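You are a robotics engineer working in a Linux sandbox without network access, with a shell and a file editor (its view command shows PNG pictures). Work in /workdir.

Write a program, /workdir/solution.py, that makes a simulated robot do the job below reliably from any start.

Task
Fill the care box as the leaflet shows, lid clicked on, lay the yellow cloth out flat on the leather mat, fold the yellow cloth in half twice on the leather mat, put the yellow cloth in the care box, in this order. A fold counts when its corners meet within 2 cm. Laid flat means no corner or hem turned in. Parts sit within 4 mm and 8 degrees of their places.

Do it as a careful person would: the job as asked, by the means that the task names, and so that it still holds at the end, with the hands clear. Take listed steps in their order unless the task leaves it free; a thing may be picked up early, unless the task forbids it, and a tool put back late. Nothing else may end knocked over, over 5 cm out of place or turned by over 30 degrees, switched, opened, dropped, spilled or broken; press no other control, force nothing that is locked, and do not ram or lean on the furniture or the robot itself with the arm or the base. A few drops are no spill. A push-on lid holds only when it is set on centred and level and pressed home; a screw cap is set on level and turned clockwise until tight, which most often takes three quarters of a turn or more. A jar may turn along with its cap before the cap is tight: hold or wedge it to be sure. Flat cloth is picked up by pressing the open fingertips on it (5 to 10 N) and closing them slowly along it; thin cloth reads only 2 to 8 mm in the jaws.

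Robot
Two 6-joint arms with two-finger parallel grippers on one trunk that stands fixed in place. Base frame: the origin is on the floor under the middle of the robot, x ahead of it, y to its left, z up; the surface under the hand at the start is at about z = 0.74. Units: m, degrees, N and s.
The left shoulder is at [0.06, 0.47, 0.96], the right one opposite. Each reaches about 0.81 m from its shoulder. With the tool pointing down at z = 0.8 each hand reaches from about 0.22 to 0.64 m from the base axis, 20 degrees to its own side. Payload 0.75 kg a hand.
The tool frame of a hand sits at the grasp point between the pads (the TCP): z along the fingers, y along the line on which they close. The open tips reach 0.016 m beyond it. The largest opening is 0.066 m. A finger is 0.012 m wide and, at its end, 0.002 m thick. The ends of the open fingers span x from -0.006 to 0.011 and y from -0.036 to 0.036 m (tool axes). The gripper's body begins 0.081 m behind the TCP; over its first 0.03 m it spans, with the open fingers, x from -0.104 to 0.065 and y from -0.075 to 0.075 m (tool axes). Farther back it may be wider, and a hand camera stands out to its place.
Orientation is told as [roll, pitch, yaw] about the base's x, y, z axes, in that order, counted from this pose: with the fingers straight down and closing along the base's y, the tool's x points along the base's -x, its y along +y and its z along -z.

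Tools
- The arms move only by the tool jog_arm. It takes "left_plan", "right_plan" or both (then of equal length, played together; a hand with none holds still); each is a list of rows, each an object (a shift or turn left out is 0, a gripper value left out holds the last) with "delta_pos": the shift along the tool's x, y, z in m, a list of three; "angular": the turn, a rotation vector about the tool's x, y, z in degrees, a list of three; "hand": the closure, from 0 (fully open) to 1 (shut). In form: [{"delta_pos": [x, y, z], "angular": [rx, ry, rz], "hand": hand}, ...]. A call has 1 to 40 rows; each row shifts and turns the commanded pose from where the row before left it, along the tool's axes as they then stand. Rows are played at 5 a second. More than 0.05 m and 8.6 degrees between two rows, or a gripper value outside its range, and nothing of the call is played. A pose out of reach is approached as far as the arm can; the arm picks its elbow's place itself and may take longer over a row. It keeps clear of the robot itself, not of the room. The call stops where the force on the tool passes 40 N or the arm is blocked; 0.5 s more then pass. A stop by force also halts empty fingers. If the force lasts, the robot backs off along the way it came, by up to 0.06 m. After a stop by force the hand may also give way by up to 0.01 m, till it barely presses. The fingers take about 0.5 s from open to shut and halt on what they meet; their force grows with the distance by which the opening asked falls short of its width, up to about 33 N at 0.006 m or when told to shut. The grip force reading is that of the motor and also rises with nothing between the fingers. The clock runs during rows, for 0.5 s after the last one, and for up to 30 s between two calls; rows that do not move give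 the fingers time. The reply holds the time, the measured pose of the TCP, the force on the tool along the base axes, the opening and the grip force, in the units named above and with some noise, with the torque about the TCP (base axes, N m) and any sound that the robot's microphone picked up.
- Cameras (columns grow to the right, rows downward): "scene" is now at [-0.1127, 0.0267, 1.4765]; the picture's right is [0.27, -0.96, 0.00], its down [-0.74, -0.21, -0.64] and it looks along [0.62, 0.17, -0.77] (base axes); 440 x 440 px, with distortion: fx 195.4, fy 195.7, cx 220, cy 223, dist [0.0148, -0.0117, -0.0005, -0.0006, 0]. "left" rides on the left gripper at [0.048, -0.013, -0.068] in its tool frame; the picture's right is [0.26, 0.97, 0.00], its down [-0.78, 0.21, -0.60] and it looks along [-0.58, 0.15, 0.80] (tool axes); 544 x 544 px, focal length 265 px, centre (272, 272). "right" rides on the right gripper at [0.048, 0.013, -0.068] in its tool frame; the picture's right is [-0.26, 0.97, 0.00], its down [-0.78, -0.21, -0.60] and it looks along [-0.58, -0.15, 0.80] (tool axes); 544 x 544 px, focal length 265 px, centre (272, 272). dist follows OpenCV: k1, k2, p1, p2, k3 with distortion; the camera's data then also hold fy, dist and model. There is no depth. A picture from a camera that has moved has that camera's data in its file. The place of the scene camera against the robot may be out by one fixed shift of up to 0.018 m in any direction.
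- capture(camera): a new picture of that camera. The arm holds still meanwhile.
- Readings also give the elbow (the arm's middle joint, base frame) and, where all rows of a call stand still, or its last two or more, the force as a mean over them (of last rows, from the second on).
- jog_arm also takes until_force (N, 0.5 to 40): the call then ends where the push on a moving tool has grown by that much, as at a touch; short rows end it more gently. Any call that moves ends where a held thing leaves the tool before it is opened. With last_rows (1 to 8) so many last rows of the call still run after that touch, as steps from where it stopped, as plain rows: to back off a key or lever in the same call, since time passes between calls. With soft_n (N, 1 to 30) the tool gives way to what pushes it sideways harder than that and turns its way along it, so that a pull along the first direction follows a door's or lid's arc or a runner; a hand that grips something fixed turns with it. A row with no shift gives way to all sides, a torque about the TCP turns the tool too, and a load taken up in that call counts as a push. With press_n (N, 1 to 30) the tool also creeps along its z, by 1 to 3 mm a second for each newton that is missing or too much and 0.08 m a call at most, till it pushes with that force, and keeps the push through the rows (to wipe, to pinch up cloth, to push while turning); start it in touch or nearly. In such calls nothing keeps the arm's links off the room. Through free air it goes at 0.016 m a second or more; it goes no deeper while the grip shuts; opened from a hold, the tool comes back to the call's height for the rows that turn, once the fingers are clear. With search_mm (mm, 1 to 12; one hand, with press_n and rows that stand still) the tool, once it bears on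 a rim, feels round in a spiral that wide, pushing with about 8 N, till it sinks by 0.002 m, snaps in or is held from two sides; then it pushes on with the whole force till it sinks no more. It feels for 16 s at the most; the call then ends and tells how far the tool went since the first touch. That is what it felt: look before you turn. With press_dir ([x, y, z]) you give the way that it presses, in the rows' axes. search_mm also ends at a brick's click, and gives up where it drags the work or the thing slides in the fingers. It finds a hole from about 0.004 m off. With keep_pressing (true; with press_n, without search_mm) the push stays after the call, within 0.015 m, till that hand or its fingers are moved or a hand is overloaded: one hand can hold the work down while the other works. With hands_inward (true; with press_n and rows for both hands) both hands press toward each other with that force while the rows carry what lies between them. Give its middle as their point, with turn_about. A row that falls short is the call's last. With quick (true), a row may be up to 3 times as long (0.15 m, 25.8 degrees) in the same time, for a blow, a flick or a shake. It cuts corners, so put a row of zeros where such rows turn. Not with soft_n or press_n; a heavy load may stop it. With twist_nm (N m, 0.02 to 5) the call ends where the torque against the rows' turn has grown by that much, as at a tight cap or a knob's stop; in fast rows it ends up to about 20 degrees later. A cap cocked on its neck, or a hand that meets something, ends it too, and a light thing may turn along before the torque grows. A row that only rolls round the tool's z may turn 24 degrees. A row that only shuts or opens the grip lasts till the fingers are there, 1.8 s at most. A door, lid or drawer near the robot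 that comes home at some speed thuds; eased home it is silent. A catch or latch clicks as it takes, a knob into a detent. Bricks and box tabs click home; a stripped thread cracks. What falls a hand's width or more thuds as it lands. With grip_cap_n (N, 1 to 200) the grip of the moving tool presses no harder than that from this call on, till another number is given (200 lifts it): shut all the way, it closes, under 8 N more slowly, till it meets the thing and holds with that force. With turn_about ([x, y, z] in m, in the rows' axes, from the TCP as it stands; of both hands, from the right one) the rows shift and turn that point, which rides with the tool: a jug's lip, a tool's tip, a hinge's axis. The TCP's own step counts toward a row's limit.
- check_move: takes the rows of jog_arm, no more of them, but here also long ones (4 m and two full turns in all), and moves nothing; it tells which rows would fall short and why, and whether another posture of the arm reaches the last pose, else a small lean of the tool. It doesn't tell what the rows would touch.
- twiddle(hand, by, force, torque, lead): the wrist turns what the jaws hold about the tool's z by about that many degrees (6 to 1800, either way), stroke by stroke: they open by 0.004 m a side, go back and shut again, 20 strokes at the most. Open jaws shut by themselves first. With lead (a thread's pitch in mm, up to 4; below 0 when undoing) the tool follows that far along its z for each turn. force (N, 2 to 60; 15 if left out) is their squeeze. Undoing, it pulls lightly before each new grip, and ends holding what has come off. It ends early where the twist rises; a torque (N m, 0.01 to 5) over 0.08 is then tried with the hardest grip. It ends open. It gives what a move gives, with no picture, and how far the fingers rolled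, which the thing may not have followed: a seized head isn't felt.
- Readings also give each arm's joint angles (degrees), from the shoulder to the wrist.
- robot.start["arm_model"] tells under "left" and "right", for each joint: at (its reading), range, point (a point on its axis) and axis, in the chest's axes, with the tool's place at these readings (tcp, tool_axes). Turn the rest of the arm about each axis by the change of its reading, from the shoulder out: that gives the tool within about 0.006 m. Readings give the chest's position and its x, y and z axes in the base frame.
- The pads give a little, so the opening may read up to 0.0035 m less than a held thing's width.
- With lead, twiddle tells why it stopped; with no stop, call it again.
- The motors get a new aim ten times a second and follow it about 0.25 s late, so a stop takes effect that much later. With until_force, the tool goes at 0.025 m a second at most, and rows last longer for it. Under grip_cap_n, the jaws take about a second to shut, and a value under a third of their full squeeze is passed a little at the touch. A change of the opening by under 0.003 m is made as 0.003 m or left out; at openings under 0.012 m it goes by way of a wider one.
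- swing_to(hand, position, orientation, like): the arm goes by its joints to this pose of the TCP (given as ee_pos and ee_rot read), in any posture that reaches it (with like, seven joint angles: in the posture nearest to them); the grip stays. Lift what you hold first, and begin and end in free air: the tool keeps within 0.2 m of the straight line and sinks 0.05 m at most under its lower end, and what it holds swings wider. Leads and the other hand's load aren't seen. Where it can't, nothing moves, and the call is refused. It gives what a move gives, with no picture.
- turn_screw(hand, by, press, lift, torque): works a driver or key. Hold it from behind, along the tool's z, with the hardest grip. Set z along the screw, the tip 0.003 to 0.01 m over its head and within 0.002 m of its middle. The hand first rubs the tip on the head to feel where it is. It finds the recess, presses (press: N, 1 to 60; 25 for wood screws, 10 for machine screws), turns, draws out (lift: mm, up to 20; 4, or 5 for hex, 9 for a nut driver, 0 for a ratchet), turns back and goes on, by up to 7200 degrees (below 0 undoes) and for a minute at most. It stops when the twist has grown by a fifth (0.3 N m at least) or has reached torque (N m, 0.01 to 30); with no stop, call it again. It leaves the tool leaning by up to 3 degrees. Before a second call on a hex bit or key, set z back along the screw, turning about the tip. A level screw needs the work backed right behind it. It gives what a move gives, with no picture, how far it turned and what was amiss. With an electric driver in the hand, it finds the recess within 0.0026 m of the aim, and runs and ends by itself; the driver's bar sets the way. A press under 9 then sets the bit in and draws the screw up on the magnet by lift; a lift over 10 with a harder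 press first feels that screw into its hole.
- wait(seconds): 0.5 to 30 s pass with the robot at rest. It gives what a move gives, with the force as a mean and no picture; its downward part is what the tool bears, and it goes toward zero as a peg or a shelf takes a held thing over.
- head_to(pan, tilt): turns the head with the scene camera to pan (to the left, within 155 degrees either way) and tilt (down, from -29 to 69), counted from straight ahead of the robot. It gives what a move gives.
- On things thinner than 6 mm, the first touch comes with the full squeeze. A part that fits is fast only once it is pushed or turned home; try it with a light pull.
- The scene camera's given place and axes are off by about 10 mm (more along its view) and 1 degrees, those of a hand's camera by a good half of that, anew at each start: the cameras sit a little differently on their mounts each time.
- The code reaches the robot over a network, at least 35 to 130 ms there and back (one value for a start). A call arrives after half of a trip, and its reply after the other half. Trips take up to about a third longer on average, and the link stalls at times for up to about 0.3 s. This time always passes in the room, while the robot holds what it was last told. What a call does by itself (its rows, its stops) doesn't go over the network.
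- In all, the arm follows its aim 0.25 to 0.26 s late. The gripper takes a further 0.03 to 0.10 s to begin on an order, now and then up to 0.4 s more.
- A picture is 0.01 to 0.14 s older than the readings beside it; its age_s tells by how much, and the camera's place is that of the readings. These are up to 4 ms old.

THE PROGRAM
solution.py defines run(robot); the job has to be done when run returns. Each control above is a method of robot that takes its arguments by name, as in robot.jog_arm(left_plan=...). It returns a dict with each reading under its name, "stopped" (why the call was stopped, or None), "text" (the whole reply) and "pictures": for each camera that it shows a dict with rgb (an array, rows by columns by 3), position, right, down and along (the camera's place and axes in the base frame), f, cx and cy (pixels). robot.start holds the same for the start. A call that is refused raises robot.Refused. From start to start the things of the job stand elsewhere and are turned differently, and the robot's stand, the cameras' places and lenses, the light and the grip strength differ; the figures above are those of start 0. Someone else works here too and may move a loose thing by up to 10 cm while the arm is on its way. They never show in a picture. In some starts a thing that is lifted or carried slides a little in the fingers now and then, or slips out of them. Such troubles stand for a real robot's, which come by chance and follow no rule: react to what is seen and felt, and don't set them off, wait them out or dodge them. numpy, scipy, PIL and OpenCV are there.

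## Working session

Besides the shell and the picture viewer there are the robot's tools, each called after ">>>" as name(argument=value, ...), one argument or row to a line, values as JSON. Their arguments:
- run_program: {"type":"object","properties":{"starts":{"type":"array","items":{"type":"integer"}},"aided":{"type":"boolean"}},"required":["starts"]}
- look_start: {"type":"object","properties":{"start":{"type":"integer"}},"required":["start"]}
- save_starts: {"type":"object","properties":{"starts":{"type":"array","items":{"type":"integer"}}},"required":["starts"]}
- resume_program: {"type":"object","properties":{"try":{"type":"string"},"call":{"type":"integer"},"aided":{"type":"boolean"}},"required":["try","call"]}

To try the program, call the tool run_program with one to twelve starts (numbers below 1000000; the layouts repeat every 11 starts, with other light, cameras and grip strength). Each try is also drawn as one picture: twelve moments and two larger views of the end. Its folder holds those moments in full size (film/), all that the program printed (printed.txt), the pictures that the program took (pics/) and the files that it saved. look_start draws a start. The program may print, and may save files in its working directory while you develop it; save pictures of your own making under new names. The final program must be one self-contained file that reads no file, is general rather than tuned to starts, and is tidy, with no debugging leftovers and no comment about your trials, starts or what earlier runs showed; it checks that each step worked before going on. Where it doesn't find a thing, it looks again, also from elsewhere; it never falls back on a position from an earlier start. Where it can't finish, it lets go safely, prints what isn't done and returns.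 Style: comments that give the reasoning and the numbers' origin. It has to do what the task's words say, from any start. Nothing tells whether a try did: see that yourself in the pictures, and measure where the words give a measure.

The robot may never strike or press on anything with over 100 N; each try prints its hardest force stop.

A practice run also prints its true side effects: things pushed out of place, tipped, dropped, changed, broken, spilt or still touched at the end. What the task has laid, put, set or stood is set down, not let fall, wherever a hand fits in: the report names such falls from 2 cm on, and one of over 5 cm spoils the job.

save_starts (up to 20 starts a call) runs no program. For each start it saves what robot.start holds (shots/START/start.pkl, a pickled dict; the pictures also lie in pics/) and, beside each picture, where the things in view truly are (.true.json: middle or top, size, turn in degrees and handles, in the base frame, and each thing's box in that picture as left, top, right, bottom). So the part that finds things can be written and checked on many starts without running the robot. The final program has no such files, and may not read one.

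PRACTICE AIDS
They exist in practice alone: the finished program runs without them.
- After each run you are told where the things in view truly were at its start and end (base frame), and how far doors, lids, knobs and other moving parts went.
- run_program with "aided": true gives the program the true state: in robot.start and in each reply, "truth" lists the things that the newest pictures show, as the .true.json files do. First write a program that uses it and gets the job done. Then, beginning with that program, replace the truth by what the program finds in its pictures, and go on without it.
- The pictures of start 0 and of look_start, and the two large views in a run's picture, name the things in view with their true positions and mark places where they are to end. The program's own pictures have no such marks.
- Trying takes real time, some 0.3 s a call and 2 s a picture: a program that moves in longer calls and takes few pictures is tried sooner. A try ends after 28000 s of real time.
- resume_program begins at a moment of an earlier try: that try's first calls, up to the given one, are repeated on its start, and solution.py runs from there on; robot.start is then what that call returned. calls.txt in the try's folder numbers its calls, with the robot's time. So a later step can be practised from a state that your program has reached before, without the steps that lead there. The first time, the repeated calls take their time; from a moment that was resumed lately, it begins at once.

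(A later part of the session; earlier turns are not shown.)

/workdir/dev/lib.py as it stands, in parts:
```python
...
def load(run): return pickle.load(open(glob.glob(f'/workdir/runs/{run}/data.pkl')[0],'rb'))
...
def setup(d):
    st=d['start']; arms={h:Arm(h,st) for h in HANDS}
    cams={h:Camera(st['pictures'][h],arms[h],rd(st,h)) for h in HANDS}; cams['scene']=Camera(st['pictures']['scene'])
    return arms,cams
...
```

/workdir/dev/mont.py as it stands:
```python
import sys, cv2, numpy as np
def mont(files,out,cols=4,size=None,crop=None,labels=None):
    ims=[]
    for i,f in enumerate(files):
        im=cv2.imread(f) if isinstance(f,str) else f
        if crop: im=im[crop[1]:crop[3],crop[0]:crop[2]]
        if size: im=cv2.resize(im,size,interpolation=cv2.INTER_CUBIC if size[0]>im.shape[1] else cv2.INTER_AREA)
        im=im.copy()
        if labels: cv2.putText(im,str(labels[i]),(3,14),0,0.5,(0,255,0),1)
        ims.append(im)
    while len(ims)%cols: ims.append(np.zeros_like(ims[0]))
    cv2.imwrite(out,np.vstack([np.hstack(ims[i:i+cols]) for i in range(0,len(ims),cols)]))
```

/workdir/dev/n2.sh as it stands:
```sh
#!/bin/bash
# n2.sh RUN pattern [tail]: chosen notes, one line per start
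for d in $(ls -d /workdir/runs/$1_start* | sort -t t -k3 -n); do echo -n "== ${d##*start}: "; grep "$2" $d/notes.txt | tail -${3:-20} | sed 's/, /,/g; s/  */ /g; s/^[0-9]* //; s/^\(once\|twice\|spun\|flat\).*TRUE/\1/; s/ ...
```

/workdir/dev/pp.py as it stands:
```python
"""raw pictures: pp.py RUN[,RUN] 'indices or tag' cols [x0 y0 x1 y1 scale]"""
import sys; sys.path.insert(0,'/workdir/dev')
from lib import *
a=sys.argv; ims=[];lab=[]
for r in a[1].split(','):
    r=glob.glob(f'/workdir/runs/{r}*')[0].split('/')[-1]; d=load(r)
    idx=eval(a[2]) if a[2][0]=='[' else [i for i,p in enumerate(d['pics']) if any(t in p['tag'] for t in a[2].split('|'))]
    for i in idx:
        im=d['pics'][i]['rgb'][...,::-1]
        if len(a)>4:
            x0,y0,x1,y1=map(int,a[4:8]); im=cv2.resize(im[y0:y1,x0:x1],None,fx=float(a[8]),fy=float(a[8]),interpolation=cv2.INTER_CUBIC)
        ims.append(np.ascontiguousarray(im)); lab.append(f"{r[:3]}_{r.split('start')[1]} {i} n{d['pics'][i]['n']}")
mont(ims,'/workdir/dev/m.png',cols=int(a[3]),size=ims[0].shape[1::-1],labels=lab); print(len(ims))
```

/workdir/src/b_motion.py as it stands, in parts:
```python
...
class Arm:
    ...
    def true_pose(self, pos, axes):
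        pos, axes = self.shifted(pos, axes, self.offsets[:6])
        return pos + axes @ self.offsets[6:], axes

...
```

```bash
cd /workdir; dev/n2.sh 115 "^[0-9]* once\| twice\|  P \| width\|SHORT\|STOP\|first.:" 7; python3 dev/pp.py 115_start2,115_start5,115_start7,115_start9,115_start10 'snap' 5 100 100 450 400 1
```

```text
== 1: w2|w2|once 0.5 z758 [8,13]|{first: left,force: 14,ins: 0.008}|spun A [350,278] D [1,-13] CB [6,-6] 757|w94|SHORT [(right,[386.0,78.0,829.0],[388.0,81.0,773.0])]|
== 2: {first: right,force: 14,ins: 0.008}|spun A [335,271] D [7,-6] CB [11,-7] 756|w29|STOP 139 in row 5 (left hand): the held thing left the tool|w11|up A [432,186] D [-39,-41] B [39,-15,15] C [-13,-56,-15] 936|SHORT [(left,[507.0,172.0,860.0],[404.0,228.0,773.0]),(right,[428.0,84.0,850.0],[335.0,127.0,773.0])]|
== 3: w23|w19|
== 4: w2|w|w|
== 5: once 0.51 z752 [11,12]|{first: left,force: 14,ins: 0.016}|spun A [336,266] D [8,-6] CB [12,-3] 751|w101|w29|up A [459,193] D [-24,-32] B [33,-7,25] C [7,-74,-19] 914|SHORT [(left,[467.0,180.0,850.0],[389.0,227.0,774.0]),(right,[414.0,86.0,836.0],[337.0,128.0,774.0])]|
== 7: once 0.51 z756 [12,13]|{first: right,force: 14,ins: 0.016}|spun A [335,265] D [10,-6] CB [12,-5] 755|w22|w27|up A [490,203] D [-8,-9] B [8,-19,15] C [-2,-22,-13] 910|SHORT [(left,[491.0,181.0,844.0],[401.0,223.0,774.0]),(right,[414.0,83.0,838.0],[339.0,127.0,774.0])]|
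== 9: once 0.51 z753 [11,11]|{first: left,force: 22,ins: 0.016}|spun A [340,272] D [6,-8] CB [10,-5] 752|w95|w71|up A [454,181] D [10,4] B [44,15,29] C [39,9,1] 910|SHORT [(left,[483.0,173.0,847.0],[397.0,225.0,774.0]),(right,[410.0,89.0,843.0],[333.0,140.0,774.0])]|
== 10: once 0.51 z767 [20,21]|{first: right,force: 22,ins: 0.016}|spun A [342,275] D [17,-8] CB [10,-20] 767|w22|w84|up A [493,216] D [-15,-16] B [-4,-30,20] C [-5,-26,-7] 919|SHORT [(left,[481.0,169.0,845.0],[400.0,222.0,773.0]),(right,[410.0,90.0,835.0],[338.0,141.0,774.0])]|
5
```

View /workdir/dev/m.png

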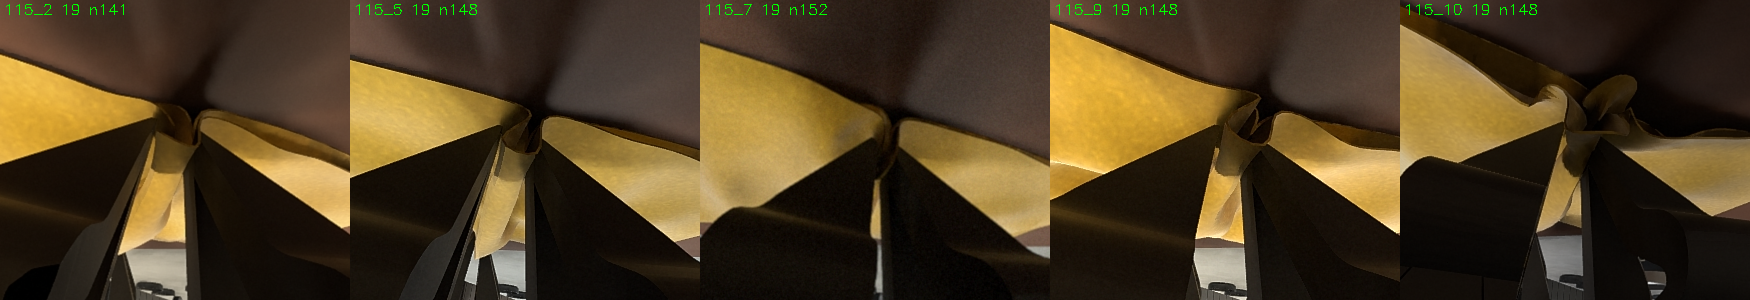

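```bash
cd /workdir; python3 - <<'E'
import sys; sys.path.insert(0,'/workdir/dev')
from lib import *
ims=[];lab=[]
for r in ('115_start3','112_start6','115_start5'):
    d=load(r); P=[p for p in d['pics'] if 'draw_back' in p['tag']][1::2]
    for p in P:
        c=[o for o in p['truth'] if o['name']=='yellow cloth']
        print(r,p['n'],(np.array(c[0]['own_corners'])*1000).round().astype(int).tolist() if c else None)
    arms,_=setup(d); arms['left'].offsets=d['cal']['off']['left']
    for l in d['log']:
        if 'press_n' in l['o'] and P[0]['n']<l['n']<P[-1]['n']+15 and l['o']['press_n']==4:
            f=lambda rd:(1000*(lambda p,A:p+A@PAD)(*arms['left'].true_pose(*rd))).round()
            print('   rub',l['n'],f(l['before']),f(l['read']),l['stop'])
    for p in P[:3]: ims.append(np.uint8(p['rgb'])[...,::-1].copy()); lab.append(r+' %d'%p['n'])
mont(ims,'/workdir/dev/m.png',cols=4,size=(400,400),labels=lab)
E
grep -v "File\|^    " runs/115_start4/notes.txt | head -14 | cut -c1-150
```

```text
115_start3 87 [[475, 340, 747], [465, 54, 743], [237, 49, 681], [239, 334, 686]]
115_start3 103 [[476, 336, 746], [464, 49, 743], [240, 48, 683], [240, 334, 685]]
115_start3 117 [[478, 332, 746], [463, 46, 743], [239, 48, 682], [237, 335, 687]]
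   rub 95 [462. 199. 743.] [566. 189. 742.] False
   rub 109 [466. 197. 742.] [562. 189. 741.] False
   rub 124 [468. 192. 743.] [565. 190. 742.] False
112_start6 73 [[436, 380, 743], [472, 92, 743], [234, 43, 692], [242, 315, 647]]
112_start6 88 [[461, 360, 743], [473, 72, 743], [232, 49, 692], [235, 324, 670]]
112_start6 102 [[468, 351, 743], [469, 62, 743], [237, 51, 684], [237, 331, 679]]
   rub 80 [452. 235. 744.] [568. 188. 743.] False
   rub 94 [467. 217. 744.] [566. 184. 743.] False
   rub 110 [470. 206. 744.] [567. 185. 744.] False
115_start5 72 [[461, 354, 743], [470, 66, 743], [233, 41, 687], [233, 322, 674]]
115_start5 88 [[580, 326, 743], [553, 34, 743], [272, 42, 743], [288, 329, 743]]
   rub 80 [466. 212. 743.] [573. 183. 743.] False
36    tips [[498.0, -225.0], [329.0, -149.0]]
36 rough [ 0.405 -0.155  0.749] 0.22
39    take right [498.0, -226.0] True [131, -143]
46    pinch right [ 2.1  1.9 -1.4] 0
47    width 0.002
51    take left [336.0, -165.0] True [23, -70]
57    pinch left [ 2.2 -2.6  0.8] 39
58    width 0.0
63    take left [331.0, -180.0] True [38, -64]
68    pinch left [ 2.2 -4.2  0.9] 43
69    width 0.0
74    take left [324.0, -201.0] True [46, -57]
74 a corner of the cloth was not gripped; trying again
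80 Traceback (most recent call last):
```

View /workdir/dev/m.png

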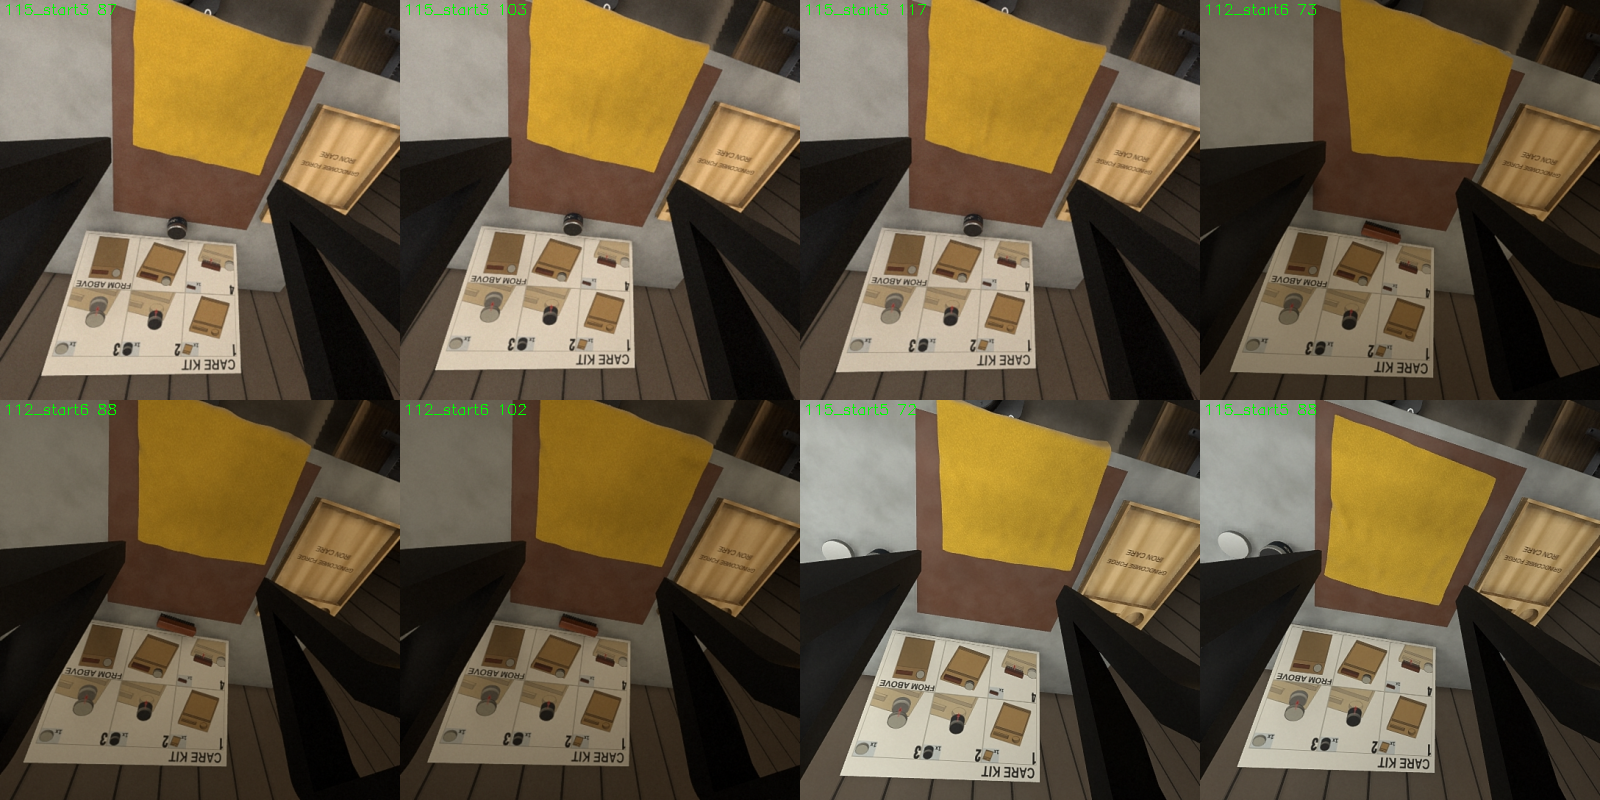

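```bash
cd /workdir; wc -l src/*.py dev/t_v4.py dev/t_all.py dev/ex.py dev/lib.py; cat solution.py; cat dev/t_v4.py; cat dev/t_all.py; cat dev/ex.py
```

```text
   105 src/a_geometry.py
   299 src/b_motion.py
   257 src/c_vision.py
    85 src/d_things.py
   197 src/d_tparts.py
   107 src/e_survey.py
   151 src/f_eyes.py
   100 src/g_cloth_vision.py
   385 src/h_kit.py
   434 src/i_cloth.py
    26 src/z_run.py
     7 dev/t_v4.py
    16 dev/t_all.py
   185 dev/ex.py
    51 dev/lib.py
  2405 total
import sys; sys.path.insert(0,'/workdir/dev')
from t_v5 import *
run=main(go)
from t_all import *
def go(x):
    c=Cloth(x.b,x.e)
    Kit(x.b,x.e).place_box()
    s=c.lay_out(True,2)
    Sheet.is_rectangle=lambda *a:True
    c.fold_twice(c.fold_once(s))
from ex import *
def tr(x,tag):
    """true corners by the newest picture"""
    if not x.r.truth: return
    c=[o for o in x.r.truth if o['name']=='yellow cloth']
    if not c: return note('TRUE',tag,'unseen')
    c=c[0]; C=np.array(c['own_corners'])
    g=lambda i,j:((C[i]-C[j])[:2]*1000).round().astype(int).tolist()
    note('TRUE',tag,(C*1000).round().astype(int).tolist(),c.get('lies_open'),c.get('top_z'),'' if tag=='flat' else [g(0,3),g(1,2)]+([] if tag=='once' else [g(0,1),g(3,2)]))
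def kit(x):
    k=Kit(x.b,x.e)
    for part in (TIN,LID,BRUSH):
        k.fill(part); note('IN',part.name)
    x.b.park(); note('KIT DONE')
def cloth(x):
    c=Cloth(x.b,x.e); c.stow(c.fold()); tr(x,'in'); x.b.park()
"""dev harness: Body+Eyes with logging, and state kept for resume_program"""
import sys; sys.path.insert(0,'/workdir/dev')
from lib import *
import lib,os,re,traceback
START=int(re.search(r'start(\d+)',os.getcwd()).group(1)) if 'start' in os.getcwd() else -1
class Rec:
    def __init__(s,robot): s.r=robot; s.start=robot.start; s.Refused=robot.Refused; s.pics=[]; s.state=robot.start; s.truth=None; s.tag=''; s.n=0; s.last={}
    def capture(s,camera):
        r=s.r.capture(camera=camera); s.n+=1; pic=r['pictures'][camera]; pic['cam']=camera; pic['tag']=s.tag or ' '.join(f.name for f in traceback.extract_stack()[-5:-2] if f.name not in('go','run','shoot'))[-22:]; pic['n']=s.n
        pic['state']={k:v for k,v in s.state.items() if k not in('pictures','truth','text')}
        pic['truth']=s.truth=r.get('truth'); s.pics.append(pic); return r
    def __getattr__(s,k):
        f=getattr(s.r,k)
        def g(**a):
            s.n+=1; s.state=f(**a)
            if s.state.get('stopped') and 'until_force' not in a and 'search_mm' not in a: note('STOP',s.n,s.state['stopped'].split(';')[0][8:90])
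            odd=[l for l in s.state.get('text','').split('\n') if l and not l.startswith(('left','right','chest','head','time','heard','stopped','stops so far'))and 'stops so far' not in l]
            if odd and not s.state.get('stopped'): note('TEXT',odd,[k for k in s.state if not k.startswith(('left','right','chest','head','t','pic','stopped'))])
            if s.state.get('heard'): note('HEARD',s.n,s.state['heard'])
            return s.state
        return g
def calstate(e): return dict(off={h:e.body.arms[h].offsets for h in HANDS},cams={n:(c.error,c.grey,getattr(c,'mount',None)) for n,c in e.cameras.items()},fingers={n:c.fingers for n,c in e.cameras.items()},mat=e.mat,box=e.box)
def restore(c,arms,cams):
    for h in HANDS: arms[h].offsets=c['off'][h]
    for n,(a,b,m) in c['cams'].items(): cams[n].error=a; cams[n].grey=b; cams[n].mount=m
    for n,f in c.get('fingers',{}).items(): cams[n].fingers=f
class LBody(Body):
    def play(s,plans,**o):
        before={h:s.reading(h) for h in plans}; cmd={h:s.command[h] for h in plans}
        r=Body.play(s,plans,**o)
        s.__dict__.setdefault('log',[]).extend(dict(h=h,n=s.robot.n,cmd=cmd[h],before=before[h],read=s.reading(h),o=o,stop=r,rows=len(plans[h])) for h in plans)
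        return r
    def settle(s,*hands,**k):
        n=s.robot.n; m0=[s.aim[h][0]-s.pose(h)[0] for h in hands]; Body.settle(s,*hands,**k)
        s.__dict__.setdefault('slog',[]).extend((h,s.robot.n-n,m,s.aim[h][0]-s.pose(h)[0],k) for h,m in zip(hands,m0))
class X:
    def __init__(s,robot,survey=False):
        s0=pickle.load(open('/workdir/shots/0/start.pkl','rb'))
        if len(robot.start.get('pictures',{}))<3:
            st=dict(robot.start)
            if 'left_ee_pos' not in st: st=dict(robot.wait(seconds=0.5))
            st['arm_model']=s0['arm_model']; st['pictures']=s0['pictures']; robot.start=st
        s.r=REC[0]=Rec(robot); lib.print=note; s.b=LBody(s.r); s.e=Eyes(s.b); f=f'/workdir/dev/cal/{START}.pkl'
        if os.path.exists(f) and not survey:
            c=pickle.load(open(f,'rb')); restore(c,s.b.arms,s.e.cameras); s.e.mat=c['mat']; s.e.box=c['box']
            for h in HANDS: s.b.resync(h)
            s.b.park() if robot.start['time']==0 else 0
            if robot.start['time']==0: s.b.state=s.r.head_to(pan=12,tilt=53)
        else:
            s.e.survey(); pickle.dump(calstate(s.e),open(f,"wb"))
    def cap(s,cam,tag=''):
        s.r.tag=tag; v=View(s.r.capture(camera=cam)['pictures'][cam],s.e.cameras[cam]); s.r.tag=''; return v
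    def T(s,name): return T(s.r.truth,name)
    def cloth(s,tag=''):
        s.cap('scene',tag); c=s.T('yellow cloth'); C=np.array(c['own_corners'])
        print(s.r.n,tag,'cloth',(C*1000).round().astype(int).tolist(),c.get('lies_open'),c.get('top_z'),{k:v for k,v in c.items() if k not in('own_corners','lies_open','top_z','name','corners','box','centre')} or '')
        s.off=s.e.mat[:3]-np.array([0.455,0.195+0.05*(START%11==8),0.742]); return C+s.off[:C.shape[1]]
    def st(s,h,tag=''):
        S=s.b.state; print(s.r.n,tag,h,'t',S['time'],'tip',s.b.fingertips(h),'F',S[h+'_wrist_force'],'w',S[h+'_width'],S[h+'_finger_force'],{k:v for k,v in S.items() if not k.startswith(('left','right','chest','head','t','pic','stopped'))} or '')
    def save(s): pickle.dump({'pics':s.r.pics,'start':s.r.start,'cal':calstate(s.e),'log':s.b.__dict__.get('log'),'slog':s.b.__dict__.get('slog')},open('data.pkl','wb'))
    def P(s,h,tip,yaw,least=0,R=None,level=False):
        tip=np.array(tip,float); R=s.b.arms[h].leaning(tip,yaw,level,least) if R is None else R; return tip-TIP*R[:,2],R
def main(go,**k):
    def run(robot):
        x=X(robot,**k)
        try: go(x)
        except Exception as e: note(traceback.format_exc()); print(repr(e))
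        finally: x.save()
    return run
def pinch(x,h,p,yaw,w=0.036,zt=0.741,press=6,n=6,cap=False,R=None,least=0,roll=0,sweep=0,soft=None,tag='',gcap=200,wend=0.0):
    b=x.b; A=b.arms[h]; A.REACH=0.575; pos,R=x.P(h,at_height(p,zt),yaw,R=R,level=True,least=least); del A.REACH
    R=R@rot([np.radians(roll-sweep),0,0]); cx=0.004-0.0045*np.clip(R[2,0]/0.15,-1,1); pos=at_height(p,zt)-TIP*R[:,2]-cx*R[:,0]
    b.travel(h,pos+0.03*UP,R,opening=w); b.move(h,(pos+0.012*UP,R),step=0.02); b.settle(h,within=0.001,tries=3)
    b.move(h,(pos+0.001*UP,R),step=0.01)
    o=dict(press_n=press,press_dir=(R.T@-UP).tolist())
    if soft: o['soft_n']=soft
    b.play({h:[{}]*5},**o)
    a=b.pose(h)[1]; t0=b.fingertips(h)+cx*a[:,0]; F=b.state[h+'_wrist_force'][2]
    if cap==True: x.cap(h,'pressed')
    o.pop('soft_n',0); w0=b.width(h)
    rows=[{'hand':float(1-(wend+(w0-wend)*(1-k/n))/MAX_OPEN)} for k in range(1,n+1)]; o['grip_cap_n']=gcap
    if sweep:
        for r in rows[:n*2//3]: r['angular']=[2*sweep/(n*2//3),0,0]
        o['turn_about']=[0,0,TIP]
    if b.play({h:rows},**o): b.play({h:[rows[-1],{}]},**o)
    a2=b.pose(h)[1]
    print(x.r.n,tag,h[0],'tilt %.0f roll %.1f>%.1f'%(attitude_parts(R)[1],-np.degrees(a[2,1]),-np.degrees(a2[2,1])),(1000*(t0-at_height(p,zt))).round().astype(int),'F',F,'W',b.width(h),b.state[h+'_finger_force'])
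    if cap: x.cap(h,tag or 'closed')
    return 0.0007<b.width(h)<0.025
def tipdir(x,view,c,z=0.742,r=0.03):
    """dev: direction in which the corner at c points, from the cloth mask"""
    a=np.arange(0,360,3.); P=at_height(c,z)+r*np.stack([heading(t) for t in a]); m=sample(view.mask('cloth'),view.project(P))
    v=(m[:,None]*np.stack([heading(t) for t in a])).sum(0); return bearing(-v),m.mean()*360
def pickyaw(x,h,p,d):
    out=x.b.arms[h].outward(p); return min((d+180,d),key=lambda y:abs(wrap(y-out))-(40 if y==d+180 else 0))
def release(x,hands,w=0.03,up=0.05):
    b=x.b; b.set_opening(hands,w,3)
    b.play({h:b.rows(h,b.line(h,b.aim[h],(b.aim[h][0]+up*UP,b.aim[h][1]),0.015)) for h in hands})

def getcorner(x,h,c,dist=0.22):
    v=x.e.look(h,at_height(c,0.742),dist); cs=seen_corners(v,Area.around(c,0.12,0.0007),0.742)
    k=min(cs,key=lambda k:norm((k.tip-at_height(c,0.742))[:2])); print('corner',k.tip,[round(bearing(a)) for a in k.hems],np.round(k.lengths,3)); return k
def hempinch(x,h,k,i,w=0.05,along=None,inn=0.012,**o):
    p=k.tip+(along or w/2+0.009)*k.hems[i]+inn*k.hems[1-i]; yaw=bearing(k.hems[i])+90; out=x.b.arms[h].outward(p)
    yaw=out+wrap(yaw-out,180); return pinch(x,h,p,yaw,w=w,**o)
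def two(x,xx,z,yc,d,yl=0,yr=0): return {'left':x.P('left',[xx,yc+d/2,z],yl),'right':x.P('right',[xx,yc-d/2,z],yr)}

def mk(C,i):
    """corner object from true corners"""
    t=at_height(C[i],0.743); return Corner(t,[unit(at_height(C[(i+d)%4]-C[i],0)) for d in(1,-1)],[.3,.3])
def top(x,tag,c=(0.41,0.19),dist=0.42):
    x.b.park('right'); x.r.tag=tag; v=x.e.look('left',at_height(c,0.74),dist,yaw=0,tilt=-8); x.r.tag=''; return v
def slide(x,h,p0,p1,zt=0.744,press=4,w=0.0,yaw=None,tag=''):
    b=x.b; A=b.arms[h]; A.REACH=0.57; p0=at_height(p0,zt); p1=at_height(p1,zt)
    yaw=A.outward(p0) if yaw is None else yaw
    far=max((p0,p1),key=lambda p:norm((p-A.shoulder)[:2])); R=A.leaning(far,yaw,w>0); del A.REACH
    cx=0.004-0.0045*np.clip(R[2,0]/0.15,-1,1); pos=p0-TIP*R[:,2]-cx*R[:,0]
    b.travel(h,pos+0.03*UP,R,opening=w); b.move(h,(pos+0.008*UP,R),step=0.02); b.settle(h,within=0.002,tries=2); b.move(h,(pos+0.001*UP,R),step=0.01)
    o=dict(press_n=press,press_dir=(R.T@-UP).tolist()); n=int(np.ceil(norm(p1-p0)/0.006))
    b.play({h:[{}]*3+[{'delta_pos':(R.T@(p1-p0)/n).tolist()}]*n},**o)
    t=b.fingertips(h)+cx*R[:,0]; print(x.r.n,tag,'slide miss',(1000*(t-p1)).round(),b.state[h+'_wrist_force'])
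    b.shift(h,0.03*UP,step=0.015)
def nextjob():
    f='/workdir/dev/queue.txt'; L=[l for l in open(f).read().split('\n') if l.strip()]
    open(f,'w').write('\n'.join(L[1:])); print('JOB',L[0]); return eval('dict(%s)'%L[0])
def laydown(x,hands,v,theta,L=0.135,end=0.012,drag=0.0,log=True,top=0.165,back=0,th0=0):
    """hands hold a crest; lift, then lay down moving along v"""
    b=x.b; p0={h:(b.fingertips(h),b.pose(h)[1]) for h in hands}; ax=np.cross(UP,v)
    def at(d,z,th=0):
        g={}
        for h in hands:
            R=rot(np.radians(th)*ax)@p0[h][1]; g[h]=(p0[h][0]+(d-back*(z!=top or d!=0))*v+z*UP-TIP*R[:,2],R)
        return g
    def go(*way,step):
        if len(hands)==2: b.move_both(*way,step=step)
        else: b.move(hands[0],*[w[hands[0]] for w in way],step=step)
    go(at(0,top),step=0.015)
    if log: x.cloth('up')
    go(at(1e-6,top-0.005,th0),*[at(0.01+(L+drag-0.01)*t,L+(end-L)*t,th0+(theta-th0)*t) for t in np.linspace(0,1,6)],step=0.012)
    print('lag',[((b.aim[h][0]-b.pose(h)[0])*1000).round().tolist() for h in hands],[b.width(h) for h in hands])
    if log: x.cloth('down')
def letgo(x,hands,w=0.02,back=0.04):
    b=x.b; b.set_opening(hands,w,3)
    b.play({h:b.rows(h,b.line(h,b.aim[h],(b.aim[h][0]-back*b.aim[h][1][:,2],b.aim[h][1]),0.012)) for h in hands})
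def gaps(C,pairs): print('gaps',[((C[i]-C[j])[:2]*1000).round().astype(int).tolist() for i,j in pairs])
def scoop(x,h,p,d,lean=45,w=0.025,run=0.035,before=0.012,press=5,zt=0.742,flip=False,cap=True,close=True,step=0.004,spin=0,tag=''):
    """lower finger slides on the mat along d, starting `before` ahead of edge point p"""
    b=x.b; d=unit(at_height(d,0)); out=b.arms[h].outward(p); yaw=out+wrap(bearing(d)+90-out,180)+180*flip
    R=attitude(yaw+spin,lean,bearing(d)); s=-np.sign(R[2,1])
    off=np.array([0.004,s*(w/2+0.002),TIP]); pos=at_height(p,zt)-before*d-R@off
    b.travel(h,pos+0.02*UP,R,opening=w); b.move(h,(pos+0.008*UP,R),step=0.02); b.settle(h,within=0.002,tries=2); b.move(h,(pos+0.001*UP,R),step=0.01)
    o=dict(press_n=press,press_dir=(R.T@-UP).tolist()); n=int(np.ceil(run/step))
    b.play({h:[{}]*3+[{'delta_pos':(R.T@d*run/n).tolist()}]*n},**o)
    a,A=b.pose(h); print('scoop',tag,((a+A@off-at_height(p,zt))*1000).round(),b.state[h+'_wrist_force'])
    if cap: x.cap(h,tag)
    if not close: return
    n=4; b.play({h:[{'hand':float(1-w*(1-k/n)/MAX_OPEN),'delta_pos':[0,s*w/2/n*0.9,0]} for k in range(1,n+1)]+[{}]}); print('W',b.width(h)); b.resync(h)

def quiet(x):
    x.cap('scene','q'); return np.array(x.T('yellow cloth')['own_corners'])+x.e.mat[:3]-np.array([0.455,0.195+0.05*(START%11==8),0.742])
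def edgegrip(x,h,p,d,w=0.044,gap=0.004,pin=0.0,press=8,zt=0.743,roll=1.5,gcap=5,n=6,flip=False,lean=0,cap=True,tag=''):
    """outer finger on the mat `gap` outside edge point p, inner finger on the cloth; d points inward"""
    b=x.b; A=b.arms[h]; d=unit(at_height(d,0)); out=A.outward(p); yaw=out+wrap(bearing(d)+90-out,180)+180*flip
    c=at_height(p,zt)+(w/2-gap)*d; A.REACH=0.575; R=A.leaning(c,yaw,True,lean); del A.REACH
    R=rot(np.radians(-roll)*np.cross(UP,d))@R; cx=0.004-0.0045*np.clip(R[2,0]/0.15,-1,1); pos=c-TIP*R[:,2]-cx*R[:,0]
    b.travel(h,pos+0.03*UP,R,opening=w); b.move(h,(pos+0.012*UP,R),step=0.02); b.settle(h,within=0.001,tries=3); b.move(h,(pos+0.001*UP,R),step=0.01)
    o=dict(press_n=press,press_dir=(R.T@-UP).tolist()); b.play({h:[{}]*5},**o); t0=b.fingertips(h)+cx*R[:,0]
    if cap: x.cap(h,'pressed')
    w0=b.width(h); rows=[{'hand':float(1-w0*(1-k/n)/MAX_OPEN),'delta_pos':(R.T@d*pin*w/2/n).tolist()} for k in range(1,n+1)]; o['grip_cap_n']=gcap
    if b.play({h:rows+[{}]},**o): b.play({h:[{'hand':1.0},{}]},**o)
    print(x.r.n,tag,h[0],'tilt %.0f'%attitude_parts(R)[1],(1000*(t0-c)).round(),'moved',(1000*(b.fingertips(h)+cx*R[:,0]-t0)@d).round(),'W',b.width(h),b.state[h+'_finger_force'])
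    if cap: x.cap(h,'closed')
    return 0.0007<b.width(h)<0.025
def carry(x,h,p1,R1,height,n=10,step=0.015):
    b=x.b; p0,R0=b.fingertips(h),b.pose(h)[1]; way=[]; rv=rot_vec(R1@R0.T)
    for t in np.linspace(0,1,n+1)[1:]:
        R=rot(rv*t)@R0; p=p0+(p1-p0)*(1-np.cos(np.pi*t))/2+height*np.sin(np.pi*t)*UP; way.append((p-TIP*R[:,2],R))
    return way
def spin(x,h,c0,c1,yaw0,by,w=0.066,press=4,zt=0.75):
    b=x.b; R=attitude(yaw0); pos=at_height(c0,zt)+TIP*UP-0.004*R[:,0]
    b.travel(h,pos+0.03*UP,R,opening=w); b.move(h,(pos+0.008*UP,R),step=0.02); b.settle(h,within=0.002,tries=2); b.move(h,(pos,R),step=0.01)
    n=int(np.ceil(max(abs(by)/6,norm(np.subtract(c1,c0)[:2])/0.006))); rows=[{}]*3; d=at_height(np.subtract(c1,c0),0)/n
    for k in range(n): rows.append({'delta_pos':(attitude(yaw0+by*k/n).T@d).tolist(),'angular':[0,0,-by/n]})
    b.play({h:rows},press_n=press); print('spin',b.fingertips(h),np.round(attitude_parts(b.pose(h)[1])),b.state[h+'_wrist_force'])
    b.shift(h,0.04*UP,step=0.015)
```

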